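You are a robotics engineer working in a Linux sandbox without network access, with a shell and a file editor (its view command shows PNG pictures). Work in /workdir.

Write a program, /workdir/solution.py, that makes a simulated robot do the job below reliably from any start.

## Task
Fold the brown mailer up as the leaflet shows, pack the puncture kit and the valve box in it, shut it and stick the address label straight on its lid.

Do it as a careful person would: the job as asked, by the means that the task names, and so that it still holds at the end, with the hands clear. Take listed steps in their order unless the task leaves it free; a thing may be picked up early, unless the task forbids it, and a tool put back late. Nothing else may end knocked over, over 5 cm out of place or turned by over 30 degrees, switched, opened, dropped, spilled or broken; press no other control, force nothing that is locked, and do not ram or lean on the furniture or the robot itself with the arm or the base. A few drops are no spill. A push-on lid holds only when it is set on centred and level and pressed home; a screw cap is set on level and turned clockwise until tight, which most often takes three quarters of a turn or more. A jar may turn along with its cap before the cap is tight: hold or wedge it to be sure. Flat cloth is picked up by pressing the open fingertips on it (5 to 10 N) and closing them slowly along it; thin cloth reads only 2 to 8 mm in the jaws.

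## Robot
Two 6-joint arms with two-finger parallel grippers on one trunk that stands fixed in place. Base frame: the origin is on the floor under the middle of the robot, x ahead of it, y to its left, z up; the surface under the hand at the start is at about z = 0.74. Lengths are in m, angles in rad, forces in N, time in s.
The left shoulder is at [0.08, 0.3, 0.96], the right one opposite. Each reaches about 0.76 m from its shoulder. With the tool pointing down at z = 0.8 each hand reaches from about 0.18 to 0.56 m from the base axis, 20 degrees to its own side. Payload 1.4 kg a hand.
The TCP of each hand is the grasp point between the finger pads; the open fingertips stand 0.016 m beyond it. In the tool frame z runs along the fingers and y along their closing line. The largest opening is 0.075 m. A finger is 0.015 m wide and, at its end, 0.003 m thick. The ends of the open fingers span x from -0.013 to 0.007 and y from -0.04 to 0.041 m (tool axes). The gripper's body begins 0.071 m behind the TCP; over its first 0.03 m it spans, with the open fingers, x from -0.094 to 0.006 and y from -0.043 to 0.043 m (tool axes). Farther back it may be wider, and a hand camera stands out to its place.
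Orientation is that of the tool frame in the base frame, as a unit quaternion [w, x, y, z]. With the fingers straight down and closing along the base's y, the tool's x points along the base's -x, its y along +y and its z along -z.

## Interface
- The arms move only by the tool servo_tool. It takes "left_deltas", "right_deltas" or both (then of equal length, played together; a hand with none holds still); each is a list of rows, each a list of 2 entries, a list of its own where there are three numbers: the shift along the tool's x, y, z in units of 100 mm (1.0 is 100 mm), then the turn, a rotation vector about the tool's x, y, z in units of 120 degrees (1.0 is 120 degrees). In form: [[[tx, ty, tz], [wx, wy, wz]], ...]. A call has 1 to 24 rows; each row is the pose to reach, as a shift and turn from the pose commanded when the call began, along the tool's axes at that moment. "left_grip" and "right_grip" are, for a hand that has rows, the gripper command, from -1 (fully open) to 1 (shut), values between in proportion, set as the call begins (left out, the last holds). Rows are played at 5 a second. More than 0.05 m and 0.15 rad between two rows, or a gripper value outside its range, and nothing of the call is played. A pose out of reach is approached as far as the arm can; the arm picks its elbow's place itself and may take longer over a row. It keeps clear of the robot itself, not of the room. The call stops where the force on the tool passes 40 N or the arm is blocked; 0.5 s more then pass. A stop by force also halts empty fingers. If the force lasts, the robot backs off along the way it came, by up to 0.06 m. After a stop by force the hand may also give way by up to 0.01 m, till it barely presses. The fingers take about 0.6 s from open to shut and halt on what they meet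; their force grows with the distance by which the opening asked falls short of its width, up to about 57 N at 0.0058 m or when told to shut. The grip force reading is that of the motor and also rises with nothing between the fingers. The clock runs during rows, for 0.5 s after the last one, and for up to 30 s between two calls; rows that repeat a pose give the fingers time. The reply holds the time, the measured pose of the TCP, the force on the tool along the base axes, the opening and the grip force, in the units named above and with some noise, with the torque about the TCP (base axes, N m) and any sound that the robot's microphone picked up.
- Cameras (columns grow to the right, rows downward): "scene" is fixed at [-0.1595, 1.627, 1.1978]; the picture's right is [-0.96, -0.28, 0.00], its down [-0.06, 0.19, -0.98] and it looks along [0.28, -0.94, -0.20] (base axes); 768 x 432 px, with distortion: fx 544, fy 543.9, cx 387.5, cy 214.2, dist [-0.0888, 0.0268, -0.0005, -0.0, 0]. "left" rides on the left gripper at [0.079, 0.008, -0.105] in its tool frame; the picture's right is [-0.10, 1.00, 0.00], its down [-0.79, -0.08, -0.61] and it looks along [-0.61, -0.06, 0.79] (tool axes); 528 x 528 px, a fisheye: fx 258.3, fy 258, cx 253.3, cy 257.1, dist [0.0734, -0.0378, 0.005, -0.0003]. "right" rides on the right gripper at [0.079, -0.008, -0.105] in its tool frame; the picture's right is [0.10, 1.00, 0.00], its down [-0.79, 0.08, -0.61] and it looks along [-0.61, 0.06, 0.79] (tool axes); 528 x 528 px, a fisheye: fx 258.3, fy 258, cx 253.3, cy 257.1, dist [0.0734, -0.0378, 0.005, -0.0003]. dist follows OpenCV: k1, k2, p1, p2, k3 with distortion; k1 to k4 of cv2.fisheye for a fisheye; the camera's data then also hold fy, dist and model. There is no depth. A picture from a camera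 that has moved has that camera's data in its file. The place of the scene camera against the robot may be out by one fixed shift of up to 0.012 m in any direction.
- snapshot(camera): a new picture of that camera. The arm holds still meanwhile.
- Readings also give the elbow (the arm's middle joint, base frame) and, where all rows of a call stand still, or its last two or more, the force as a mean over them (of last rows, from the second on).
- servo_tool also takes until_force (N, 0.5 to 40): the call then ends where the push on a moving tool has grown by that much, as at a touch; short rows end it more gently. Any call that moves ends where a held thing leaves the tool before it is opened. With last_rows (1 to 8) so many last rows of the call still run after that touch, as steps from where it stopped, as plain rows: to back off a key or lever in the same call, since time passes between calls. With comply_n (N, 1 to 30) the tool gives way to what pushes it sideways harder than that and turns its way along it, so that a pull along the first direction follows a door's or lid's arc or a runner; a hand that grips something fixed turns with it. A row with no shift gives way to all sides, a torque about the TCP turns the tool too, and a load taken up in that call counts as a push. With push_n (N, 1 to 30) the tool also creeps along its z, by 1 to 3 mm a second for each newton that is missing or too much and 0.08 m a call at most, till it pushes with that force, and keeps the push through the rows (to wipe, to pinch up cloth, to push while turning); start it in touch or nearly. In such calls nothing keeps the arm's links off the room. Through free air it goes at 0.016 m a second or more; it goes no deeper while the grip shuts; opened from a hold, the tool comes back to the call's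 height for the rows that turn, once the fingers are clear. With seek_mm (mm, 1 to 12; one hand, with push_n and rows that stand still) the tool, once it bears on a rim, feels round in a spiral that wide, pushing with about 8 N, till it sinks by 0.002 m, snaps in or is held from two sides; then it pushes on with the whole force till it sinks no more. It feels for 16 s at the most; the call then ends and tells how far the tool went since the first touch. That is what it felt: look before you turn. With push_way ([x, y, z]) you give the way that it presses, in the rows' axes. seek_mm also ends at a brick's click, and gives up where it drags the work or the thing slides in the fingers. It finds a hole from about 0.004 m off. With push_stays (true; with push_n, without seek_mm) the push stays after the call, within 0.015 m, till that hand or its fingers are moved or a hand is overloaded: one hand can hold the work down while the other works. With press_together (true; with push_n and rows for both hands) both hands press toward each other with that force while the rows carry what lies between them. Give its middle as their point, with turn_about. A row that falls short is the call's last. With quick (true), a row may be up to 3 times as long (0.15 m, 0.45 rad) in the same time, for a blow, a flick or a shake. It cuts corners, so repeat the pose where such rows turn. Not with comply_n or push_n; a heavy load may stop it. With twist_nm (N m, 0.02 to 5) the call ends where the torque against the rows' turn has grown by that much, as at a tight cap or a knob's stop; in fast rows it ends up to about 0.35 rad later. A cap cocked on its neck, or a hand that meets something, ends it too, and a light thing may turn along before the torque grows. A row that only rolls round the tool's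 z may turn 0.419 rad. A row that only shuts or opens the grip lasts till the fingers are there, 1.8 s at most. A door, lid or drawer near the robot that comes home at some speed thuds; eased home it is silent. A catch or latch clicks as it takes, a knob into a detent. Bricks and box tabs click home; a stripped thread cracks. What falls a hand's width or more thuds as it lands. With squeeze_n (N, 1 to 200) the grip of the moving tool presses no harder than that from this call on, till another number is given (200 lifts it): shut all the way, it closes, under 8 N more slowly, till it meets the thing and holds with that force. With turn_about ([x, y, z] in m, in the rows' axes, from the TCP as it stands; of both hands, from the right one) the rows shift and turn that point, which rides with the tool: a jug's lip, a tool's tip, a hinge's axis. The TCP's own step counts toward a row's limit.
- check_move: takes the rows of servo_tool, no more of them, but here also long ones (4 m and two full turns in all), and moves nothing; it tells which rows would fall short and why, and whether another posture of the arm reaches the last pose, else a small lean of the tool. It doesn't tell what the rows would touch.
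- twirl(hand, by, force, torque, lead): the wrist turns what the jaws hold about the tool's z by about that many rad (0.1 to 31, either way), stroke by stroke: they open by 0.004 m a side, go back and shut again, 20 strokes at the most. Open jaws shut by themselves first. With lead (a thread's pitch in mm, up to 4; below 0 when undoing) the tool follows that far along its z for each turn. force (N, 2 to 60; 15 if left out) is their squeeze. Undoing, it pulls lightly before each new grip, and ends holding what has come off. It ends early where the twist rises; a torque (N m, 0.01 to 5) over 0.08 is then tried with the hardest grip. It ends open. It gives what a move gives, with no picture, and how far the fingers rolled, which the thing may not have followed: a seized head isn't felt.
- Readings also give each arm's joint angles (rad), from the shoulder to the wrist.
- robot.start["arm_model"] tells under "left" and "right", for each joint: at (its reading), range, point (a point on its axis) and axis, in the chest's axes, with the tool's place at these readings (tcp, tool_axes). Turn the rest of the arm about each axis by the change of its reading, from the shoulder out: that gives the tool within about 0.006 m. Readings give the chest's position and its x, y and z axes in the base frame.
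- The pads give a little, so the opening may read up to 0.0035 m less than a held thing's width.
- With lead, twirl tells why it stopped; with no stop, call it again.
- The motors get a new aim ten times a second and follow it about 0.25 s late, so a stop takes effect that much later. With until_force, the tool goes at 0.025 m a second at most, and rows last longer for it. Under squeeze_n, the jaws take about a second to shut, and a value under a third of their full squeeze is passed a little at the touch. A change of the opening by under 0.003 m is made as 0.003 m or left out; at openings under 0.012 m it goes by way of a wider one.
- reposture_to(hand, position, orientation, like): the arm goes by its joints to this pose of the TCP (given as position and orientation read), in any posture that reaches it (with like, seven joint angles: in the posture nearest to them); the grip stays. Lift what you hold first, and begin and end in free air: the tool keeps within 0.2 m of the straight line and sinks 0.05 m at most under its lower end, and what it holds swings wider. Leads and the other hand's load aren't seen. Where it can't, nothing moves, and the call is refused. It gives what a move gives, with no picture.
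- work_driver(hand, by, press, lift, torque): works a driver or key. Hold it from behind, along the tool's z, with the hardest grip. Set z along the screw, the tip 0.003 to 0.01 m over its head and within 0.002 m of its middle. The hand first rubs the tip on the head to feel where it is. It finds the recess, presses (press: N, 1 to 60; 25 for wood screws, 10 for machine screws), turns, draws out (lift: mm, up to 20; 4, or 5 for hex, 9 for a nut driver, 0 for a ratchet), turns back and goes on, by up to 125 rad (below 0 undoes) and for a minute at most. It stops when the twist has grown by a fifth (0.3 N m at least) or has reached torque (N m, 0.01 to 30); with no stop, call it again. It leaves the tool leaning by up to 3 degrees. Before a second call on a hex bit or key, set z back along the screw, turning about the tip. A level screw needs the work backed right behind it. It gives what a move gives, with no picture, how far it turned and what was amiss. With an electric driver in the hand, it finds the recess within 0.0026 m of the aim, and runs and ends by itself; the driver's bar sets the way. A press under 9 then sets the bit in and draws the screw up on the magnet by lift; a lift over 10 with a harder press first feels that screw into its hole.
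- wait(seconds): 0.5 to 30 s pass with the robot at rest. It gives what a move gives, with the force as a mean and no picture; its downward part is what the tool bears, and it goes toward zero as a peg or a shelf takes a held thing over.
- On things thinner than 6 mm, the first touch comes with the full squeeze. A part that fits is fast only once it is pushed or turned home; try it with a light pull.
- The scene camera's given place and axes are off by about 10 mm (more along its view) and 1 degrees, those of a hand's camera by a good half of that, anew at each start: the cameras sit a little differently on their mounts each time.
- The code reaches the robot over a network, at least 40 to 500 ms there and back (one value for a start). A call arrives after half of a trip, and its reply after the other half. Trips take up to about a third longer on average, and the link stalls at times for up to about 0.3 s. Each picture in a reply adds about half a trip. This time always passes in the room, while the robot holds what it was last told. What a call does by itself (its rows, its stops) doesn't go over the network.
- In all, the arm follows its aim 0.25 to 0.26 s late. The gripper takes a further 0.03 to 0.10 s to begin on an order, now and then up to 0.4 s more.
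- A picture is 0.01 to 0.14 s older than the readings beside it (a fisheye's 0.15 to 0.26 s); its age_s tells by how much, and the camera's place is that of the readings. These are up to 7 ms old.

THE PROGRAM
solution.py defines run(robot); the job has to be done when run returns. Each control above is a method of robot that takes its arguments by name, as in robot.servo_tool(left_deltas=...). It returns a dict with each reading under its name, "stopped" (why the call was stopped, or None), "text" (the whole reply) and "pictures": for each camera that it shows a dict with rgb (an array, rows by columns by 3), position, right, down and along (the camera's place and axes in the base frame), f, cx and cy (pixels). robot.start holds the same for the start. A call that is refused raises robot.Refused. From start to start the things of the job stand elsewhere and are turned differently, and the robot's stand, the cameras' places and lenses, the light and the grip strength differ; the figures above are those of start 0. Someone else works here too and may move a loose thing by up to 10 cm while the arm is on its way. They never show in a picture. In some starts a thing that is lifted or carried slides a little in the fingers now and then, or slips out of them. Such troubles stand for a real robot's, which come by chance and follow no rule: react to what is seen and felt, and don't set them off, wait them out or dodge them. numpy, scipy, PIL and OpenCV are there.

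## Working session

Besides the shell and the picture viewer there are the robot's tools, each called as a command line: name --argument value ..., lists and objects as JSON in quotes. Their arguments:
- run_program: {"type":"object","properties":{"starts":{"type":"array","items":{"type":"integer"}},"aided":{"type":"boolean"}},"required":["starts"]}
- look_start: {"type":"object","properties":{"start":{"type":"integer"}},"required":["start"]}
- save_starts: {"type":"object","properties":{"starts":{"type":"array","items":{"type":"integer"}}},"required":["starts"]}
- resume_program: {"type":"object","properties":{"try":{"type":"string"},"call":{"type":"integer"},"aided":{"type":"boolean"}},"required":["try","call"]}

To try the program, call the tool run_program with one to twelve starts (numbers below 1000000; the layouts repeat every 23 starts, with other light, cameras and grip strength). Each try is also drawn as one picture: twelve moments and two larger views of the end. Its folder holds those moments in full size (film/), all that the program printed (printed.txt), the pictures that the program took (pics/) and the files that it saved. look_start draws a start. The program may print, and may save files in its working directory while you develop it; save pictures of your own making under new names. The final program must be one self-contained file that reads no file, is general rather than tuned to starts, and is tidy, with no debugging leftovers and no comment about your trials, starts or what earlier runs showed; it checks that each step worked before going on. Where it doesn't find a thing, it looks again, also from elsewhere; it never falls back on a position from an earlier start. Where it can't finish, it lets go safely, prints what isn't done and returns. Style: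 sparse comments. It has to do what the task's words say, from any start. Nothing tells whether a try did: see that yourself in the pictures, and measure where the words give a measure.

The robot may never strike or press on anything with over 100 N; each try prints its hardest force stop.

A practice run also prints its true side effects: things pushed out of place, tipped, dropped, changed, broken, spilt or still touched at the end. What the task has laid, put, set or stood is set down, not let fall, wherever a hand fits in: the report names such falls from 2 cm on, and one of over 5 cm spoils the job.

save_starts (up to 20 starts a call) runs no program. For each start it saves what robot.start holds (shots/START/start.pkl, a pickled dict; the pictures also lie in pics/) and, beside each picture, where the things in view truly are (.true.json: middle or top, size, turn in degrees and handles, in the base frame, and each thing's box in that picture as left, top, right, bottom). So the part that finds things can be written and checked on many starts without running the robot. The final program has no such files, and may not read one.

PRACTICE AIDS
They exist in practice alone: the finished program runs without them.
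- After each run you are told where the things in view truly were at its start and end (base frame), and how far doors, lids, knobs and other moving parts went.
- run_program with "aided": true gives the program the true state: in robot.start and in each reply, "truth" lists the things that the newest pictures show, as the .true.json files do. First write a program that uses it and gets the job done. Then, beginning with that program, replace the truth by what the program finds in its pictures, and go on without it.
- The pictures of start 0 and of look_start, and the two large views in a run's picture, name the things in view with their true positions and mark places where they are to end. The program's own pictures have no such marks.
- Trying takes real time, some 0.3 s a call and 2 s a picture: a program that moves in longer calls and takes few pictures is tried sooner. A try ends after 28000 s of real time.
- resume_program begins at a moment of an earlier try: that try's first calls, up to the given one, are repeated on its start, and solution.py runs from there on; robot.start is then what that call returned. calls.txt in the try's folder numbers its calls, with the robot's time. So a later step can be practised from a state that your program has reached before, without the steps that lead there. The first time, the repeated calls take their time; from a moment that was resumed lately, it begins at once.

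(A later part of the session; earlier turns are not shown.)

```bash
cd /workdir/dev && cat p4_plan.py && sed -n 1,130p p5_steps.py
```

```text
# ---------------------------------------------------------------- choosing how to do a step

# A fingertip pose in the mailer's frame, with the jaws' gap and the force to exert.
Key = namedtuple("Key", "tip R gap push")
Plan = namedtuple("Plan", "score step arm way seat")
TILTS = np.array([tool(*a) for a in product(range(0, 360, 30), (-20, 0, 20, 40), (-45, -30, -15, 0, 15, 30, 45))])
TURNS = np.arccos(np.clip((np.einsum("aij,bij->ab", TILTS, TILTS) - 1) / 2, -1, 1))
ENOUGH = 0.02


def stacked(keys):
    return Key(*map(np.array, zip(*keys)))


def pick(keys, index):
    return Key(*(a[index] for a in keys))


def placed(key, pose):
    """The key's fingertip pose in the room, for a mailer at pose (x, y, yaw)."""
    turn = rz(pose[..., 2])
    return apply(turn, key.tip) + pose[..., :3] * vec(1, 1, 0) + TABLE * UP, turn @ key.R


def stylus(point, R, push=(0, 0, 0)):
    """The shut fingers with their lowest corner at point (mm)."""
    corner = -6 * np.tanh(20 * R[..., 2:, 0]) * R[..., 0]
    return Key((np.asarray(point) - corner) * MM, R, 0.0, wrench(push))


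def bent(state, **angles):
    state = state.copy()
    for name, angle in angles.items():
        state[2 + INDEX[name]] = rad(angle)
    return state


def local_shape(state):
    return Shape(np.r_[0, 0, 0, state[3:]])


def from_card(centres, states, without=(), skip=0):
    """Room between balls in the mailer's frame and the card in any of the states; skip leaves the fingertips out."""
    keep = np.flatnonzero((np.arange(centres.shape[-2]) >= FINGERS) | (np.arange(centres.shape[-2]) % (FINGERS // 2) >= skip))
    points = centres[..., keep, :] + TABLE * UP
    near = np.min([card_distance(local_shape(state), points, without) for state in states], 0)
    return (np.minimum(near, points[..., 2] - TABLE) - RADII[keep]).min(-1)


def ease_at(room, arm, keys, pose):
    """The room that an arm has at the keys, and the balls that it fills; those of its links as they are commanded."""
    q = inverse(arm.side, *placed(keys, pose))
    told = q + joint_loads(arm.side, q, keys.push @ rz(-pose[..., 2])) * (1 / STIFFNESS + FLEX)
    centres, as_told = balls(arm.side, q, keys.gap), balls(arm.side, told, keys.gap)
    ease = np.minimum.reduce([0.1 * leeway(q), 0.1 * leeway(told) + 0.01, room.free(centres),
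                              (SHELF.distance(as_told) - SHELF_MARGIN - RADII).min(-1)])
    return ease, np.where(LINK[:, None], as_told, centres)


def links_from_card(centres, state, pose):
    return (card_distance(Shape(np.r_[pose[:3], state[3:]]), centres[..., LINK, :]) - RADII[LINK]).min(-1)


class Step:
    """One piece of work: the ways to go about it, the keys of each, and how the other hand may hold the mailer."""
    hold, angle, after = None, None, {}
    # The room that it wants, and poses of the mailer (x, y, yaw in degrees) near which it tends to have it.
    need, spots = 0.016, [(0.42, 0.04, -90)]

    def offer(self, ways, keys, states, merit, choices=60):
        """Keep the ways for which the mailer itself leaves most room; each key goes with a state of the mailer."""
        best = np.argsort(-merit)[:min(choices, (merit > 0).sum() + 1)]
        self.ways, self.keys, self.states, self.merit = [ways[k] for k in best], pick(keys, best), states, merit[best]

    def ease(self, room, arm, keys, pose):
        ease, centres = ease_at(room, arm, keys, pose)
        links = [links_from_card(centres[:, k], state, pose) for k, state in enumerate(self.states)]
        return np.minimum(ease, np.transpose(links)), centres

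    def candidates(self, room, arm, pose):
        ease, centres = self.ease(room, arm, self.keys, pose)
        return [(min(e, ENOUGH, m) + 0.1 * (min(e, 0.05) + m), arm, *rest)
                for e, m, *rest in zip(ease.min(1), self.merit, self.ways, centres)]

    def best(self, room, pose, least=-1):
        """The plan with most room; below least, its score is only an upper bound."""
        found = [way for arm in room.body.arms for way in self.candidates(room, arm, pose)]
        best, seats = Plan(-1, self, None, None, None), {}
        for score, arm, way, worker in sorted([(room.swayed(f[0]), *f[1:]) for f in found], key=lambda f: -f[0])[:10]:
            seat = None
            if self.hold and score > max(best.score, least):
                if arm not in seats:
                    seats[arm] = self.hold.seats(room, room.other(arm), pose, self.states[::2])
                some, ease, centres = seats[arm]
                ease = room.swayed(np.min([ease] + [apart(centres, pose) for pose in worker], 0))
                seat = self.hold.ways[some[ease.argmax()]]
                score = min(score, min(ease.max(), ENOUGH) + 0.2 * ease.max())
            if score > best.score:
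                best = Plan(score, self, arm, way, seat)
        return best

    def perform(self, job, arm, way, seat):
        holder = job.room.other(arm)
        job.park(arm if self.hold else holder)
        if self.hold:
            self.hold.take(job, holder, seat)
        self.do(job, arm, way, seat)
        job.eyes.expect(10, **self.after)
        if self.hold:
            job.park(arm)
            self.hold.release(job, holder, seat)


class Either:
    """Steps that do the same; whichever has most room is taken."""

    def __init__(self, *steps):
        self.steps, self.need, self.spots = steps, steps[0].need, steps[0].spots

    def best(self, room, pose, least=-1):
        return max((step.best(room, pose, least) for step in self.steps), key=lambda plan: plan.score)


class Hold(Step):
    """Ways for a hand to keep the mailer in place; the last key of each is the one that is held."""

    def seats(self, room, arm, pose, states):
        ease, centres = ease_at(room, arm, self.keys, pose)
        ease = np.minimum(ease.min(1), self.merit)
        some = np.argsort(-ease)[:250]
        links = [links_from_card(centres[some, -1], state, pose) for state in states]
        return some, np.min([ease[some]] + links, 0), centres[some, -1]


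# ---------------------------------------------------------------- where to put the mailer

GRID = np.stack(np.meshgrid(np.arange(0.27, 0.64, 0.015), np.arange(-0.245, 0.36, 0.015), rad(np.arange(-180, 180, 7.5)),
                            indexing="ij"), -1)


def wrap(angle):
    return (angle + np.pi) % (2 * np.pi) - np.pi


def between(a, b, count):
    step = b - a
    step[2] = wrap(step[2])
    return a + np.linspace(0, 1, count)[:, None] * step


def travel(a, b):
    return norm((b - a)[..., :2]) + 0.15 * np.abs(wrap((b - a)[..., 2]))


def lack_of_room(steps, room, pose, enough=np.inf):
    """By how much the tightest of the steps falls short; the reckoning ends once that passes enough."""
    lack = -np.inf
    for step in steps:
        if lack < enough:
            lack = max(lack, step.need - step.best(room, pose, step.need - enough).score)
    return lack


class Floor:
    """The poses to which the mailer, folded as it is, can be slid without meeting anything."""

    def __init__(self, room, state):
        self.room, self.start = room, state[:3]
        shape, outside = local_shape(state), np.ones((400, 400), np.uint8)
        for R, t, outline in zip(shape.R, shape.t, OUTLINES):
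            cv2.fillConvexPoly(outside, np.int32(np.round((outline @ R[:2, :2].T + t[:2]) / (2 * MM) + 200)), 0)
        self.field = cv2.distanceTransform(outside, cv2.DIST_L2, 5) * 2 * MM
        self.feet = vec(*product((-0.083, 0.083), (-0.062, 0.062), [0]), shape.at("back", 0, 116) * vec(1, 1, 0))
        self.things = np.vstack([block.outline() for block in room.blocks.values()] + [vec(0.1, 0, 0)])
        self.poses = np.vstack([GRID.reshape(-1, 3), self.start])
        clear = np.concatenate([self.clearance(part) for part in np.array_split(self.poses, 20)])
        index = np.arange(len(self.poses) - 1).reshape(GRID.shape[:3])
        near = np.flatnonzero(travel(self.start, self.poses) < 0.03)
        pairs = [(index[1:], index[:-1]), (index[:, 1:], index[:, :-1]), (index, np.roll(index, 1, 2)),
                 (near, np.full_like(near, len(self.poses) - 1))]
        a, b = (np.concatenate([pair[k].ravel() for pair in pairs]) for k in (0, 1))
        tight = np.minimum(clear[a], clear[b])
        a, b, tight = (v[tight > min(0.012, clear[-1] - 2 * MM)] for v in (a, b, tight))
        cost = (travel(self.poses[a], self.poses[b]) + 1e-6) * (1 + 200 * np.maximum(0.025 - tight, 0))
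        self.cost, self.before = dijkstra(coo_matrix((cost, (a, b)), (len(clear),) * 2), False, len(clear) - 1, True)
        self.cost[:-1][clear[:-1] < 0.014] = np.inf

    def distance(self, poses, points):
        """From the card, with the mailer at each pose, to the nearest of the points."""
        local = (points - poses[..., None, :]) @ rz(poses[..., 2])
        cells = np.clip(np.round(local[..., :2] / (2 * MM) + 200).astype(int), 0, 399)
        return self.field[cells[..., 1], cells[..., 0]].min(-1)

    def clearance(self, poses):
        feet = self.feet @ rz(-poses[..., 2]) + poses[..., None, :]
        return np.minimum(self.distance(poses, self.things), self.room.on_table(feet).min(-1) + 0.01)

    def way_to(self, goal):
        """Poses along a way to the goal, in as few straight slides as may be."""
        stops = [np.where(np.isfinite(self.cost), travel(goal, self.poses), np.inf).argmin()]
        while self.before[stops[-1]] >= 0:
            stops.append(self.before[stops[-1]])
        stops, way = self.poses[stops], [self.start]
        while len(stops) > 1:
            for k, stop in enumerate(stops[:-1]):
                leg = between(way[-1], stop, int(travel(way[-1], stop) / 0.008) + 2)
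                if self.clearance(leg).min() > min(self.clearance(stops[k:]).min(), 0.025) - 3 * MM:
                    break
            way, stops = way + list(leg[1:]), stops[:k + 1]
        return np.array(way)

    def place_for(self, steps):
        """A pose at which the steps have room, or the roomiest found; poses near one that fails are tried late."""
        spots = np.array(steps[0].spots) * (1, 1, rad(1))
        doubt = 0.3 * self.cost + travel(self.poses[:, None], spots).min(1)
        best = lack_of_room(steps, self.room, self.start), self.start
        for tries in range(150):
            k = doubt.argmin()
            if best[0] <= max(tries - 25, 0) * 0.08 * MM or not np.isfinite(doubt[k]):
                break
            lack = lack_of_room(steps, self.room, self.poses[k], best[0])
            log("    try", self.poses[k] * (1e3, 1e3, deg(1)), "lack %.1f" % (lack * 1e3))  # DEV
            if lack < max(best[0] - MM, 1e-9):
                best = lack, self.poses[k]
            doubt += (0.02 + 5 * min(lack, 0.02)) * np.exp(-(travel(self.poses, self.poses[k]) / 0.05) ** 2)
        return best[1]


# ---------------------------------------------------------------- the steps

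class Side:
    """Poses for work at one side of the mailer: the jaws close along u, which runs outward; lengths in mm."""

    def __init__(self, out, flip, along, pitch):
        self.turn, self.flip, self.along, self.pitch = rz(rad(out)), flip, along, pitch

    def key(self, u, z, lean, gap=0, push=(0, 0), finger=1):
        """The end of the outer finger (or, with -1, the inner) at (u, z), the hand leaning outward."""
        R = self.turn @ tool(90 * self.flip, self.pitch, lean * self.flip)
        corner = R @ vec(6 * np.sign(self.pitch), -finger * self.flip * gap / 2, 0) * MM
        tip = self.turn @ vec(u, self.along, z) * MM - corner
        return Key(tip, R, gap * MM, wrench(self.turn @ vec(push[0], 0, push[1]), corner))


def sides(out, alongs, pitches=(-20, -10, 0, 10, 20, 30)):
    return [Side(out, *way) for way in product((1, -1), alongs, pitches)]


def slack(key):
    return key._replace(push=SLACK)


def with_parts(name):
    return [part for part in NAMES if MOVES_WITH[INDEX[part], INDEX[name]]]


class Press(Hold):
    """A fingertip presses on the card."""

    def __init__(self, states, points, force, height=CARD, tilts=TILTS):
        ways = [stylus((*point, height), R, -force * UP) for point in points for R in tilts]
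        keys = pick(stacked(ways), (slice(None), None))
        self.offer(ways, keys, states, 2 * from_card(hand_balls(*keys[:3]), states, skip=3)[:, 0] - MM, len(ways))

    def take(self, job, arm, seat):
        job.approach(arm, slack(seat)._replace(tip=seat.tip + 10 * MM * UP))
        job.follow(arm, [slack(seat), seat], 0.02)
        job.eyes.moved()

    def release(self, job, arm, seat):
        job.leave(arm, -0.03 * arm.aim[1][:, 2])


class Pinch(Hold):
    """A standing panel is pinched from above; if a wall is named, that is then stood upright."""

    def __init__(self, states, name, points, force=0, wall=None, squeeze=22):
        self.name, self.wall, self.force, self.squeeze = name, wall, force, squeeze
        self.after = {wall: 88} if wall else {}
        ways, state = list(product(points, (1, -1), (-55, -45, -30, -15, 0, 15, 30, 45, 55))), states[0]
        upright = self.stood(state, 90)
        keys = stacked([stacked([self.at(way, state, 40, 36), self.at(way, state, 0, 36), self.at(way, upright, press=force)]) for way in ways])
        centres = hand_balls(*keys[:3])
        room = np.minimum(from_card(centres[:, :2], [state], [name], skip=3).min(1), from_card(centres[:, 2], states[1:] + [upright], [name], skip=3))
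        self.offer(ways, keys, [state, state, upright], 2 * room - 1e-4 * np.abs([way[2] for way in ways]), len(ways))

    def stood(self, state, angle):
        return bent(state, **{self.wall: angle}) if self.wall else state

    def at(self, way, state, off=0, gap=CARD, press=0, lift=0):
        (x, y), flip, pitch = way
        shape, along = local_shape(state), rz(rad(pitch)) @ vec(0, -np.sign(y), 0)
        R = shape.R[INDEX[self.name]] @ np.array([np.cross(flip * UP, along), flip * UP, along]).T
        return Key(shape.at(self.name, x, y + off * np.sign(y)) + (lift * MM - TABLE) * UP, R, gap * MM, wrench(-press * UP))

    def grip(self, job, arm, way):
        job.approach(arm, self.at(way, job.state, 40, 36))
        job.follow(arm, [self.at(way, job.state, 0, 36)], 0.04)
        job.body.settle(arm)
        job.squeeze(arm, self.squeeze)
        job.eyes.moved(3 * MM, 3)

    def take(self, job, arm, way, upright=89):
        self.grip(job, arm, way)
        if self.wall:
            angles = np.linspace(job.eyes.angle(self.wall), upright, 3)
            job.follow(arm, [self.at(way, self.stood(job.state, angle), press=3) for angle in angles], 0.03, 1)
            job.eyes.expect(3, **{self.wall: upright})
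        else:
            job.follow(arm, [self.at(way, job.state, press=self.force)], 0.03, 1)

    def release(self, job, arm, way):
        job.follow(arm, [self.at(way, job.state)], 0.03, 1)
        job.unclasp(arm, 40)
        job.follow(arm, [self.at(way, job.state, 45, 40)], 0.05)
        job.eyes.expect(**{self.wall or self.name: None})
        job.eyes.moved(2 * MM, 1)

    def do(self, job, arm, way, seat):
        self.take(job, arm, way, 93)
        job.dwell(2)
        self.release(job, arm, way)


def handle(states, force=0):
    return Pinch(states, "front", [(x, -88) for x in (-45, -25, 0, 25, 45)], force, "front")


class Slide:
    """A fingertip of each hand bears on the flat card and takes it along a way."""
    POINTS = {"base": [(x, y) for x in (-62, 62) for y in (-42, 42)], "back": [(-45, 90), (45, 90)],
              "lid": [(x, y) for x in (-50, 50) for y in (150, 212)],
              "outer_l": [(-115, -35), (-115, 35)], "outer_r": [(115, -35), (115, 35)]}
    LEANS = np.array([tool(*a) for a in product(range(-90, 91, 30), (-15, 0, 20, 35), (-25, 0, 25))])

    def __init__(self, room, state, poses):
        self.poses = poses
        flat = [name for name in self.POINTS if (np.abs(state[3:-1][MOVES_WITH[INDEX[name]][1:]]) < rad(10)).all()]
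        points = vec(*[(*point, CARD) for name in flat for point in self.POINTS[name]])
        if state[2 + INDEX["lid"]] > rad(60):
            points = vec(*product((-68, 68), (-46, 46), [TOP]))
        some, found = poses[np.linspace(0, len(poses) - 1, 5).astype(int)], []
        for arm in room.body.arms:
            keys = self.keys(arm, points[:, None, None], self.LEANS[:, None], some)
            ease, centres = ease_at(room, arm, keys, some)
            ease = np.minimum(ease, 2 * room.on_table(centres[..., 0, :])).min(-1)
            ease = np.minimum(ease, 0.03) - 0.03 * (1 + self.LEANS[:, 2, 2])
            k = np.repeat(np.arange(len(points)), 12), np.argsort(-ease, 1)[:, :12].ravel()
            card = 2 * from_card(hand_balls(keys.tip[k], keys.R[k], 0.0), [state], skip=3).min(-1) + 4 * MM
            found.append((points[k[0]], self.LEANS[k[1]], np.minimum(ease[k], card), centres[k]))
        left, right = found
        lever = norm(left[0][:, None] - right[0]) * MM
        score = np.minimum(np.minimum.outer(left[2], right[2]), (lever - 0.13) / 2)
        for j in np.argsort(-score.max(0)):
            score[:, j] = np.min([score[:, j]] + [apart(left[3][:, k], right[3][j, k]) for k in range(len(some))], 0)
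        best = np.unravel_index(room.swayed(score).argmax(), score.shape)
```

```bash
cd /workdir/dev && sed -n 130,804p p5_steps.py | head -c 29000
```

```text
        best = np.unravel_index(room.swayed(score).argmax(), score.shape)
        self.score, self.seats = score[best], [(hand[0][k], hand[1][k]) for hand, k in zip(found, best)]

    @staticmethod
    def keys(arm, point, lean, poses):
        """The hand keeps its bearing to the arm while the card turns under it."""
        reach = placed(Key(point * MM, DOWN, 0, 0), poses)[0] - foot(arm.side)
        return stylus(point, rz(np.arctan2(reach[..., 1], reach[..., 0]) - poses[..., 2]) @ lean, -9 * UP)

    def do(self, job):
        arms = job.body.arms
        # The hand that reaches farther across goes first.
        order = sorted(zip(arms, self.seats), key=lambda pair: pair[0].side * placed(self.keys(pair[0], *pair[1], job.state[:3]), job.state)[0][1])
        job.park(order[1][0])
        for arm, seat in order:
            key = self.keys(arm, *seat, job.state[:3])
            job.approach(arm, slack(key)._replace(tip=key.tip + 10 * MM * UP))
        poses = self.poses + np.linspace(1, 0, len(self.poses))[:, None] * wrap(job.state[:3] - self.poses[0])
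        tracks = {arm: placed(self.keys(arm, *seat, poses), poses) for arm, seat in zip(arms, self.seats)}

        def both(rows, lift, press, drag, speed):
            job.body.play({arm: [(tips[k] + lift * UP, R[k], wrench(drag * unit(np.gradient(tips, axis=0))[k] - press * UP)) for k in rows]
                           for arm, (tips, R) in tracks.items()}, speed)

        both([0], 0, 0, 0, 0.02)
        both([0], 0, 9, 0, 0.02)
        job.eyes.moved(8 * MM, 4, poses[-1])
        both(range(len(poses)), 0, 9, 4, 0.06)
        both([-1], 0, 0, 0, 0.03)
        both([-1], 0.02, 0, 0, 0.04)


class Carry:
    """The mailer is dragged along a way by its front wall."""

    def __init__(self, room, state, poses):
        self.poses, self.hold, self.score = poses, handle([state]), -np.inf
        some = poses[np.linspace(0, len(poses) - 1, 7).astype(int)]
        for arm in room.body.arms:
            ease = np.min([self.hold.ease(room, arm, self.hold.keys, pose)[0].min(1) for pose in some], 0)
            ease = np.minimum(np.minimum(ease, self.hold.merit), 0.03) - 1e-4 * np.abs([way[0][0] for way in self.hold.ways])
            if ease.max() > self.score:
                self.score, self.arm, self.way = ease.max(), arm, self.hold.ways[ease.argmax()]

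    def do(self, job):
        job.park(job.room.other(self.arm))
        self.hold.grip(job, self.arm, self.way)
        poses = self.poses + np.linspace(1, 0, len(self.poses))[:, None] * wrap(job.state[:3] - self.poses[0])
        key = self.hold.at(self.way, job.state, lift=5)
        job.eyes.moved(4 * MM, 3, poses[-1])
        job.body.play({self.arm: list(zip(*placed(key, poses)))}, 0.06)
        self.hold.release(job, self.arm, self.way)


class Prise(Step):
    """One fingertip stands on the card while the other, squeezing a flat panel's edge, swings it up till the crease sets."""
    name, hinge, length = "front", 61.5, 55
    spots = [(0.4, 0.04, -55), (0.4, 0.02, -130), (0.38, 0.15, -45), (0.37, 0.14, -145), (0.48, 0.05, 5), (0.48, 0.05, 35),
             (0.48, 0.04, 150), (0.48, 0.04, 178)]

    def __init__(self, state, angle):
        self.angle, self.after = angle, {"front": spring_back(angle)}
        self.rest = max(0, deg(state[2 + INDEX["front"]]))
        ways = sides(-90, (-60, -35, 35, 60), (-10, 0, 10, 20))
        keys = stacked([stacked(self.path(way)[3::2] + self.path(way)[-1:]) for way in ways])
        room = 8 * MM + 2 * from_card(hand_balls(*keys[:3]), [state], with_parts("front"), skip=6).min(-1)
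        self.offer(ways, keys, [state] * 5, np.minimum(room, ENOUGH) - 1e-4 * np.abs([way.pitch for way in ways]))

    def path(self, way):
        foot = vec(self.hinge + self.length * np.cos(rad(self.rest)) - 70, CARD)
        key = partial(way.key, lean=2.4, gap=75, finger=-1)
        drop = self.length * np.sin(rad(self.rest))
        keys = [key(foot[0], 13 + drop), key(*foot), key(*foot)._replace(push=wrench(-10 * UP)), key(*foot, push=(0, -28))]
        keys[-1].push[1] *= 0.75
        for angle in np.linspace(self.rest, self.angle, 7):
            span = vec(self.hinge, 0) + self.length * polar(angle) - foot
            lean = np.arcsin(drop / norm(span)) - np.arctan2(span[1], span[0])
            keys.append(way.key(*foot, deg(lean), np.sqrt(span @ span - drop ** 2), (-6, -28), -1))
        return keys

    def do(self, job, arm, way, seat):
        keys = self.path(way)
        job.approach(arm, keys[0])
        job.follow(arm, keys[1:4], 0.02)
        job.follow(arm, keys[3:4], 0.02, 1, squeeze_n=16, rest=6)
        for part in (keys[4:7], keys[7:9], keys[9:]):
            job.follow(arm, part, 0.01, 1)
        job.follow(arm, [keys[-1]._replace(push=keys[-1].push / 3)], 0.02, -1, squeeze_n=200)
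        job.leave(arm)


def finger_skin():
    """Points on a finger, from the end of its gripping face; y runs toward its back."""
    up = np.arange(0, 57, 2.0)
    back, thick = np.interp(up, (0, 22, 36, 56), (5, 16, 27, 56)), np.interp(up, (0, 16, 32, 56), (3, 5.5, 10, 20))
    return np.vstack([np.c_[x, y, -up] for x, share in ((6 + 0 * up, 1), (3 - back / 2, 1), (-back, 0.6)) for y in (0 * up, share * thick)]) * MM


SKIN = finger_skin()


def spring_back(angle):
    return 0.6 * (angle - 12)


def strain(ease):
    return np.exp(-np.maximum(ease, -0.05) / 0.006)


def easiest_paths(ease, turning):
    """For each tilt at the middle key: the cost of the easiest run of tilts through all keys, and that run."""
    cost, middle = strain(ease), ease.shape[1] // 2
    total, runs = cost[:, middle].copy(), [np.arange(len(ease))]
    for columns in (range(middle), range(ease.shape[1] - 1, middle, -1)):
        so_far, came = 0, []
        for k in columns:
            options = so_far + cost[:, k] + (turning[k].T if k < middle else turning[k - 1])
            came.append(options.argmin(1))
            so_far = options.min(1)
        total += so_far
        runs.reverse()
        for step in came[::-1]:
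            runs.append(step[runs[-1]])
    return total, np.transpose(runs)


class Fold(Step):
    """A fingertip pushes a panel round its crease from behind. A route lists (angle, x, y, force), with places on the flat blank."""

    def __init__(self, state, name, touched, routes, seats, press, gap=0.0, dwell=6):
        self.name, self.touched, self.gap, self.dwell, self.angle = name, touched, gap, dwell, routes[0][-1][0]
        self.angles = np.linspace(deg(state[2 + INDEX[name]]), self.angle, 8)
        self.states = [self.bent(state, angle) for angle in self.angles]
        usable = np.abs(TILTS[:, 2, 1]) > (0.3 if gap else -1)
        turns, self.tilts = TURNS[usable][:, usable], TILTS[usable]
        self.turning = np.where(turns < rad(37), 0.08 * turns, 1e6)
        self.routes = [self.follow(np.transpose([np.interp(self.angles, *np.transpose(route)[[0, k]]) for k in (1, 2, 3)]))
                       for route in routes]
        self.hold, self.after = self.holder(seats, press), {name: max(spring_back(self.angles[-1]) + 5, self.angles[0])}

    def holder(self, seats, press):
        return Press(self.states, seats, press)

    def bent(self, state, angle):
        return bent(state, **{self.name: angle})

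    def leading(self, state, lead):
        return 1 + lead

    def touch(self, shape, point, normal):
        """Where the pushing finger's end is when it bears on the card at or beside the point, and by how much it leads the rest."""
        R = self.tilts
        lower = -np.sign(R[:, 2, 1] + 1e-9)[:, None] * R[..., 1]
        skin = SKIN[:, :1] * R[:, None, :, 0] + SKIN[:, 1:2] * lower[:, None] + SKIN[:, 2:] * R[:, None, :, 2]
        if not self.gap:
            skin = np.concatenate([skin, skin - 2 * SKIN[:, 1:2] * lower[:, None]], 1)
        upper = np.resize(SKIN[:, 2], skin.shape[1]) < -0.02
        end, lead, some = np.tile(point, (len(R), 1)), np.zeros(len(R)), np.arange(len(R))
        for share in (0.8, 0.8, 0.8, 1):
            depth = np.full(skin[some].shape[:2], -0.03)
            for k in map(INDEX.get, self.touched):
                local = (end[some, None] + skin[some] - shape.t[k]) @ shape.R[k]
                depth = np.maximum(depth, np.where(beyond_outline(k, local[..., :2]) < 0, local[..., 2] + CARD / 2 * MM, -1))
            sunk = np.maximum(depth.max(1), -6 * MM)
            end[some] -= sunk[:, None] * normal
            lead[some] = depth[:, ~upper].max(1) - depth[:, upper].max(1)
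            lack = np.maximum(TABLE - end[some, 2] - skin[some, :, 2].min(1), 0)
            end[some] += (share * lack / R[some, 2, 2])[:, None] * R[some, :, 2]
            some = some[lack > 0]
        return end, lower, lead

    def follow(self, marks):
        """For each tilt of the hand: keys that just touch the card, how well they do, and the way in."""
        R, keys, merit, gap = self.tilts, [], [], np.full(len(self.tilts), self.gap)
        for state, (x, y, force) in zip(self.states, marks):
            shape = local_shape(state)
            k = min(map(INDEX.get, self.touched), key=lambda k: beyond_outline(k, vec(x, y) * MM))
            point, normal = shape.at(NAMES[k], x, y), shape.R[k][:, 2]
            end, lower, lead = self.touch(shape, point, normal)
            tip = end - self.gap / 2 * lower - TABLE * UP
            slant = np.minimum(R[..., 2] @ normal, 0)
            push = force * (1 + slant ** 2)[:, None] * unit(normal - slant[:, None] * R[..., 2])
            keys.append(Key(tip, R, gap, np.stack([push, np.cross(self.gap / 2 * lower, push)], 1)))
            centres = hand_balls(tip, R, gap)
            body = card_distance(shape, centres[:, FINGERS:] + TABLE * UP) - RADII[FINGERS:centres.shape[1]]
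            overlap = -beyond_outline(k, ((end - shape.t[k]) @ shape.R[k])[:, :2])
            merit.append(np.min([8 * MM + 2 * from_card(centres, [state], self.touched, skip=3), 4 * MM + 2 * body.min(1),
                                 0.1 * (slant + 0.95), 8 * MM + 3 * overlap,
                                 0.05 + (end - point) @ normal, self.leading(state, lead)], 0))
            if len(keys) == 1:
                away = tip - 0.012 * (R[..., 2] + normal)
                away[:, 2] = np.maximum(away[:, 2], np.minimum(tip[:, 2] + 8 * MM, 0.025))
        sweeps = np.array([self.sweep(keys[k:k + 2], merit[k:k + 2], self.states[k:k + 2]) for k in range(len(keys) - 1)])
        return Key(*(np.swapaxes(a, 0, 1) for a in stacked(keys))), np.transpose(merit), away, sweeps

    def sweep(self, keys, merit, states):
        """For each pair of tilts at two keys: the room that the hand has on its way from one to the other."""
        room, shape = np.full(self.turning.shape, 0.05), local_shape(np.mean(states, 0))
        i, j = np.nonzero((self.turning < 1) & (merit[0][:, None] > 0) & (merit[1] > 0))
        a, b = (hand_balls(*key[:3]) + TABLE * UP for key in keys)
        radii = RADII[:a.shape[1]]
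        near = [card_distance(shape, centres, self.touched) - radii for centres in (a, b)]
        pair, ball = np.nonzero((near[0][i] + near[1][j] < norm(a[i] - b[j]) + 0.01) & (norm(a[i] - b[j]) > 0.025))
        for t in (0.25, 0.5, 0.75):
            distance = card_distance(shape, (1 - t) * a[i[pair], ball] + t * b[j[pair], ball], self.touched) - radii[ball]
            np.minimum.at(room, (i[pair], j[pair]), 8 * MM + 2 * distance)
        return room

    def candidates(self, room, arm, pose):
        found, columns = [], np.arange(len(self.states))
        for keys, merit, away, sweeps in self.routes:
            ease, centres = self.ease(room, arm, keys, pose)
            ease = np.minimum(ease, merit)
            cost, runs = easiest_paths(np.minimum(ease, 0.03), self.turning + strain(sweeps))
            for run in runs[np.argsort(cost)[:8]]:
                least = min(ease[run, columns].min(), sweeps[columns[:-1], run[:-1], run[1:]].min())
                found.append((min(least, ENOUGH) + 0.2 * least - 5e-4 * self.turning[run[1:], run[:-1]].sum() / 0.08,
                              arm, (pick(keys, (run, columns)), away[run[0]]), centres[run, columns]))
        return found

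    def do(self, job, arm, way, seat):
        keys = [pick(way[0], k) for k in range(len(self.states))]
        outside = slack(keys[0])._replace(tip=way[1])
        low = self.gap and keys[0].tip[2] < 0.02
        job.approach(arm, outside)
        if low:
            job.follow(arm, [outside._replace(tip=np.r_[outside.tip[:2], keys[0].tip[2]], push=wrench(-UP))], 0.02)
        job.follow(arm, [keys[0]._replace(push=keys[0].push / 2 - wrench(2 * UP * low))], 0.02)
        job.bear(arm, keys[1:] + keys[-1:])
        job.dwell(self.dwell)
        job.eyes.expect(12, **self.after)
        job.follow(arm, [slack(key) for key, angle in zip(keys, self.angles) if angle > spring_back(self.angles[-1]) - 20][::-1], 0.08)
        job.leave(arm, -0.04 * arm.aim[1][:, 2])


class Front(Fold):
    spots = Prise.spots

    def __init__(self, state, angle):
        routes = [[(0, x, -108, 4), (60, x, -106, 4.5), (angle, x, -103, 5)] for x in (-35, 35)]
        super().__init__(state, "front", with_parts("front"), routes, list(product((-45, -20, 0, 20, 45), (10, 35))), 24, 0.03, 4)


class Tilt(Fold):
    """With the back wall held down, the base is swung up: that opens the way to get behind the wall."""
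    spots = Prise.spots

    def __init__(self, state, angle):
        routes = [[(0, x, -108, 1.5), (30, x, -106, 1.5), (angle, x, -100, 1.5)] for x in (-35, 35)]
        super().__init__(state, "back", with_parts("front"), routes, list(product((-50, -25, 0, 25, 50), (88, 98))), 20, 0.03, 4)
        self.after["rock"] = self.after["back"]

    def bent(self, state, angle):
        return bent(state, back=angle, rock=angle)


class Flatten(Step):
    """A mailer that has come to rest on its back wall is tipped back onto its base."""
    name, after, need = "rock", {"rock": 0}, 0.008

    def __init__(self, state):
        states = [bent(state, rock=share * deg(state[-1])) for share in (1, 1, 0.5, 0)]
        ways = list(product(product((-50, 0, 50), (0, 25)), TILTS[TILTS[:, 2, 2] < -0.8]))
        shapes = list(map(local_shape, states))
        keys = stacked([stacked([stylus((shape.at("base", *point, off) - TABLE * UP) / MM, R) for shape, off in zip(shapes, (18, 2, 2, 3))])
                        for point, R in ways])
        centres = hand_balls(*keys[:3])
        room = np.min([from_card(centres[:, k], [s], skip=3) for k, s in enumerate(states)], 0)
        self.offer([pick(keys, k) for k in range(len(ways))], keys, states, 2 * room, 200)

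    def do(self, job, arm, way, seat):
        job.approach(arm, pick(way, 0))
        job.follow(arm, [pick(way, k) for k in (1, 2, 3)], 0.03)
        job.leave(arm)


class Back(Fold):
    need, spots = 0.009, Prise.spots

    def __init__(self, state, angle):
        routes = [[(30, s * 90, 168, 1.5), (60, s * 80, 160, 1.5), (95, s * 45, 158, 1.7), (125, s * 15, 140, 2.5), (145, s * 5, 107, 6), (angle, s * 5, 105, 8)]
                  for s in (-1, 1)]
        super().__init__(state, "back", ["back", "lid", "wing_l", "wing_r"], routes, list(product((-125, -112, 112, 125), (-30, -12))), 17, dwell=20)
        # So far over, the ears bear on the side walls and bend back.
        self.after.update(back_ear_l=-25, back_ear_r=-25)


class Ear(Fold):
    """An ear is pushed low down and with the very fingertip, or its wall would bend instead."""
    need = 0.014

    def __init__(self, state, name, angle):
        self.wall = NAMES[PARENT[INDEX[name]]]
        x, y = 123 * (1 if name.endswith("_r") else -1), 75 * (1 if self.wall == "back" else -1)
        route = [(0, x, y, 1), (80, x, 1.05 * y, 1.3), (angle, x, y, 1.5)]
        super().__init__(state, name, [name], [route], list(product((-45, -20, 0, 20, 45), (-30, 0, 25))), 12, dwell=3)
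        self.after[self.wall] = deg(self.states[-1][2 + INDEX[self.wall]])

    def bent(self, state, angle):
        return bent(state, **{self.name: angle, self.wall: deg(state[2 + INDEX[self.wall]]) - 6 * np.sin(rad(min(angle, 90)))})

    def leading(self, state, lead):
        return np.maximum(0.012 + 2 * lead, 0.009 + 0.2 * lead) + 0.04 * np.sin(state[2 + INDEX[self.name]]) ** 4


class Wing(Fold):
    """A lid wing is pushed round while the other hand pinches the tuck flap."""
    spots = [(0.36, 0.03, -92)]

    def __init__(self, state, name, angle):
        s = 1 if name.endswith("_r") else -1
        super().__init__(state, name, [name], [[(0, s * 106, y, 2.5), (angle, s * 108, y, 3)] for y in (190, 205)], [(s * 25, 250), (s * 45, 250)], 6, dwell=8)

    def holder(self, seats, press):
        return Pinch(self.states[:1], "tuck", seats, press, squeeze=30)


class Roll(Step):
    """The side is swung up by its end; with the jaws astride it, the inner wall is turned down and pinched home."""
    # Outer, top and inner crease angles; the hand's lean; the jaws' gap; the force.
    RISE = ((5, 6, 5, 42, 0, 1), (14, 16, 10, 42, 0, 2), (30, 23, 11, 42, 10, 2), (50, 21, 9, 42, 30, 2), (70, 18, 7, 42, 50, 2),
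            (90, 18, 7, 42, 66, 3), (92, 36, 13, 38, 68, 4))
    OVER = ((91, 61, 13, 24, 66, 4), (90, 80, 23, 14, 58, 4), (90, 91, 42, 7, 47, 4), (90, 92, 58, 2, 35, 4), (90, 92, 70, 0, 26, 3))
    spots = [(0.42, 0.04, -90), (0.42, 0.16, -90), (0.38, 0.275, -68), (0.47, 0.18, -60)]

    def __init__(self, state, end):
        self.name, parts = "inner" + end, [name + end for name in ("outer", "top", "inner")]
        self.rest = [deg(state[2 + INDEX[part]]) for part in parts]
        self.flat, self.sprung, marks = self.rest[0] < 9, sum(self.rest) > 120, np.array(self.RISE + self.OVER)
        self.marks = marks[marks[:, :3].sum(1) > (250 if sum(self.rest) > 250 else 200 if self.sprung else sum(self.rest) + 5)]
        self.first = (*self.rest, *(np.interp(sum(self.rest), marks[:, :3].sum(1), marks[:, k]) for k in (3, 4)), 0)
        ways, some = sides(0 if end == "_r" else 180, (-15, -5, 5), range(-30, 41, 10)), self.marks[::-2]
        keys = stacked([stacked(self.under(way)[1:2] + [self.at(way, *mark) for mark in some]) for way in ways])
        room = 8 * MM + 2 * from_card(hand_balls(*keys[:3]), [state], parts + ["front_ear" + end, "back_ear" + end], skip=6).min(-1)
        states = [bent(state, front=90, **dict(zip(parts, mark))) for mark in (self.rest, *some)]
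        self.offer(ways, keys, states, np.minimum(room, ENOUGH) - 1e-4 * np.abs([way.pitch for way in ways]))
        self.hold, self.after = handle([state] + states, 12), dict.fromkeys(parts, 88)

    def under(self, way):
        if self.flat:
            return [way.key(216, 14, 38), way.key(210, 3, 38), way.key(187, 3, 38)]
        if sum(self.rest) > 250:
            return [way.key(78, z, 0, 30, finger=0) for z in (75, 60, 30)]
        if self.sprung:
            # The outer finger stands the wall up again.
            points = [vec(83.2, CARD / 2) + 42 * polar(angle) + np.interp(angle, (30, 60), (9, 2)) * polar(angle - 90)
                      for angle in np.linspace(self.rest[0], 92, 4)]
            return [way.key(*point, 30, 70) for point in [points[0] + vec(4, 0) + off * polar(60) for off in (35, 0)] + points]
        return [self.at(way, *self.first, off=off) for off in (14, 8, 0)]

    def at(self, way, outer, top, inner, lean, gap, force, off=0):
        """The inner finger behind the side's end: the edge bears on the finger till the fingertip bears on the card."""
        slopes = np.cumsum((outer, top, inner))
        edge = vec(83.2, CARD / 2) + polar(slopes) @ (55.1, 6.8, 53.5) + CARD / 2 * polar(slopes[-1] - 90)
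        slope = max(slopes[-1], 99 - lean)
        point = edge - np.interp(slope, (140, 230), (13, 10)) * polar(slope) + (off + np.interp(slope, (100, 230), (2.5, 0))) * polar(slope - 90)
        return way.key(*point, lean, gap, force * polar(slope + 90), -1)

    def do(self, job, arm, way, seat):
        holder, clicks = job.room.other(arm), job.body.clicks
        job.done.discard((Seat, "top" + self.name[-2:]))
        job.approach(arm, self.under(way)[0])
        job.follow(arm, self.under(way)[1:2], 0.02)
        job.follow(holder, [self.hold.at(seat, job.state, lift=34 * self.flat)], 0.04, 1)
        job.follow(arm, self.under(way)[2:], 0.02)
        job.follow(holder, [self.hold.at(seat, job.state, press=press) for press in (0, 12)], 0.03, 1)
        for mark in self.marks:
            job.follow(arm, [self.at(way, *mark)], 0.05)
        job.follow(arm, [way.key(75, 11, 0, 28, finger=0)], 0.02)
        for force, u in ((18, 77), (30, 79)):
            job.squeeze(arm, force)
            job.follow(arm, [way.key(u, 14, 0, 10, finger=0)], 0.02, 1, rest=3)
        # A light pinch that slips down the wall draws the tabs into their slots.
        gap = arm.gap / MM + 0.9
        for attempt in range(4):
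            if job.body.clicks > clicks:
                break
            if attempt:
                job.unclasp(arm, 14)
                job.follow(arm, [way.key(79, 24, 0, 14, finger=0)], 0.03)
            job.unclasp(arm, gap)
            squeeze = arm.squeeze
            for z, force in ((14, 4), (10, 9), (12, 0)):
                job.follow(arm, [way.key(79, z, 0, gap, (0, -force), finger=0)], 0.02)
            gap += 0.3 if squeeze > 10 else -0.3
        job.unclasp(arm, 28)
        job.leave(arm, 60 * MM * UP)


class Seat(Step):
    """The fingertips, set across a rolled wall's top, press its tabs home."""

    def __init__(self, state, end):
        self.name, self.x = "top" + end, 79 if end == "_r" else -79
        self.after = {name + end: 90 for name in ("outer", "top", "inner")}
        ways = [tool(heading, pitch, lean) for heading, pitch, lean in product((0, 180), (-8, 0, 8), range(-40, 41, 10))]
        keys = stacked([stacked([self.at(R, 72), self.at(R, 58, 22)]) for R in ways])
        self.offer(ways, keys, [state] * 2, np.minimum(2 * from_card(hand_balls(*keys[:3]), [state], skip=3).min(1), ENOUGH)
                   - 0.01 * (1 + keys.R[:, 0, 2, 2]))

    def at(self, R, z, force=0):
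        return Key(vec(self.x, -8, z) * MM, R, 0.0, wrench(-force * UP))

    def do(self, job, arm, way, seat):
        job.approach(arm, self.at(way, 70))
        job.follow(arm, [self.at(way, 58, force) for force in (0, 20)], 0.02, rest=3)
        job.leave(arm)


class Move(Step):
    """A small box is taken by its long sides and set down at one of the spots (centre, axes, cost), given in the mailer's frame."""
    need, LIFT = 0.008, 19

    def __init__(self, state, name, block, spots, height, pitches):
        self.name, self.block, self.height = name, block, height
        self.lying = self.spot(state, *block.pose)
        ways = list(product(spots, (0, 180), pitches, (0, -12)))
        keys = stacked([stacked([self.at_start(way, 50), self.at_start(way), self.at_end(way, height), self.at_end(way, wider=8)]) for way in ways])
        room = 6 * MM + 2 * from_card(hand_balls(*keys[:3]), [state], skip=3).min(1)
        self.offer(ways, keys, [state] * 4, np.minimum(room, 0.03) - [way[0][2] - 1e-4 * way[3] for way in ways], len(ways))

    @staticmethod
    def spot(state, x, y, yaw, cost=0):
        return rz(-state[2]) @ vec(x - state[0], y - state[1], 8 * MM), rz(yaw - state[2]), cost

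    def key(self, way, centre, R, gap, push=0):
        pitch, along = way[2:]
        return Key(centre + R @ vec(along, 0, 6 * np.sin(rad(abs(pitch))) - 6) * MM, R @ tool(0, pitch), gap, wrench(-push * UP))

    def at_start(self, way, lift=0):
        return self.key(way, self.lying[0] + lift * MM * UP, self.lying[1] @ rz(rad(way[1])), WIDE)

    def at_end(self, way, lift=0, wider=0, push=0):
        centre, R, _ = way[0]
        return self.key(way, centre + lift * MM * (UP - R[:, 0] / 5), R, 2 * self.block.half[1] + wider * MM, push)

    def best(self, room, pose, least=-1):
        return super().best(room.without(self.name), pose, least)

    def sight(self, job, view):
        """Find the box in a view from close by; it is to be where it is believed."""
        block, believed = find_box([view], self.name, job.room.table), job.room.blocks[self.name]
        if block is None:
            raise Missing(self.name)
        block.yaw = believed.yaw + wrap(2 * (block.yaw - believed.yaw)) / 2
        job.room.blocks[self.name] = block
        log("  sight", self.name, (block.pose - believed.pose) * (1e3, 1e3, deg(1)))  # DEV
        if travel(block.pose, believed.pose) > 0.03:
            raise Moved(self.name)
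        self.block, self.lying = block, self.spot(job.state, *block.pose)

    def in_hand(self, job, arm, way, gripped):
        """The way, corrected for where along the jaws the box now sits; gripped is the view when they shut on it."""
        view, block = job.eyes.view(arm, cargo=True), copy(self.block)
        view.p, view.R = gripped.p, gripped.R
        share = block.trace(view, box_colour(view, self.name), 0.05, (20, 12, 8, 5, 3), 2 * MM)
        slid = (block.centre - self.block.centre) @ rz(self.block.yaw + rad(way[1]))[:, 0] / MM
        log("  in hand", share, slid)  # DEV
        if abs(arm.gap - 2 * block.half[1]) > 8 * MM:
            raise Missing(self.name)
        return way[:3] + (way[3] - slid * (share > 0.5),)

    def do(self, job, arm, way, seat):
        self.sight(job, job.approach(arm, self.at_start(way, 50)))
        job.follow(arm, [self.at_start(way, 30)], 0.04)
        job.body.settle(arm)
        job.follow(arm, [self.at_start(way)], 0.04)
        job.body.settle(arm)
        job.squeeze(arm, 9)
        if abs(arm.gap - 2 * self.block.half[1]) > 6 * MM:
            raise Missing(self.name)
        gripped = job.eyes.view(arm)
        arm.cargo = (job.room.blocks.pop(self.name).frame() - arm.aim[0]) @ arm.aim[1]
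        job.follow(arm, [self.at_start(way, self.LIFT)], 0.04, 1)
        job.room.go(arm, *placed(self.at_end(way, self.height), job.state))
        job.body.settle(arm)
        way = self.in_hand(job, arm, way, gripped)
        job.look(arm)
        job.follow(arm, [self.at_end(way, self.height - 5)], 0.03, 1)
        job.body.settle(arm, within=1.5 * MM)
        job.follow(arm, [self.at_end(way, 10), self.at_end(way, push=2)], 0.04, 1)
        job.unclasp(arm, arm.gap / MM + 9)
        centre, R = placed(Key(*way[0][:2], 0, 0), job.state)
        job.room.blocks[self.name] = Block(*centre[:2], np.arctan2(R[1, 0], R[0, 0]), 2 * self.block.half)
        job.follow(arm, [self.at_end(way, max(self.height, 50), 9)], 0.05)
        job.unclasp(arm, 75)
        self.sight(job, job.eyes.view(arm))


class Pack(Move):
    """A box goes into one half of the mailer, the hand leaning off the side wall and the lid."""
    spots = [(0.42, 0.08, -90)]

    def __init__(self, state, name, block, x):
        super().__init__(state, name, block, [(vec(x, 4, 15) * MM, rz(np.pi / 2) @ rx(rad(-10 * np.sign(x))), 0)], 80, (20, 25, 30, 35))


class Crease(Pinch):
    """The tuck flap is pinched and swung forward, bearing down on the lid to keep the mailer in place."""
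    spots = Wing.spots

    def __init__(self, state, angle):
        self.name, self.wall, self.squeeze, self.after = "tuck", None, 30, {"lid": 0, "tuck": spring_back(angle) + 6}
        self.marks = [(deg(state[2 + INDEX["lid"]]) * (1 - t) - 8 * t, deg(state[2 + INDEX["tuck"]]) * (1 - t) + angle * t) for t in np.linspace(0, 1, 6)]
        ways = list(product([(x, 256) for x in (-20, 0, 20)], (1, -1), range(-40, 41, 10)))
        states = [state] + [bent(state, lid=lid, tuck=tuck) for lid, tuck in self.marks[1::2]]
        keys = stacked([stacked([self.at(way, state, 40, 36)] + [self.at(way, s, press=4) for s in states[1:]]) for way in ways])
        centres = hand_balls(*keys[:3])
        room = np.min([from_card(centres[:, k], [s], ["tuck"], skip=3) for k, s in enumerate(states)], 0)
        self.offer(ways, keys, states, 2 * room - 1e-4 * np.abs([way[2] for way in ways]))

    def do(self, job, arm, way, seat):
        self.grip(job, arm, way)
        states = [bent(job.state, lid=lid, tuck=tuck) for lid, tuck in self.marks]
        for state in states:
            job.follow(arm, [self.at(way, state, press=4)], 0.05, 1)
        job.dwell(3)
        job.eyes.expect(6, **self.after)
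        job.follow(arm, [self.at(way, state, press=4) for state in (states[-2], job.state)], 0.05, 1)
        self.release(job, arm, way)


class Shut(Step):
    """A fingertip turns the tuck flap down; the jaws close on it and the lid as on a wedge, take that into the mailer, and press the lid home."""
    name, after = "lid", {"lid": 88, "tuck": 90}
    HINGE, LID, SHANK, TUCK = vec(-61.5, 56.5), 119.7, 33, 120
    # While the wedge is let go: the lid's angle, the hand's lean, the jaws' gap and the force on the lid.
    HOME = ((76, 27, 40, 3), (79, 13, 48, 3), (83, 0, 58, 4), (91, 0, 68, 8))
    need, spots = 0.012, [(0.38, 0.03, -95), (0.4, 0.18, -140), (0.
```

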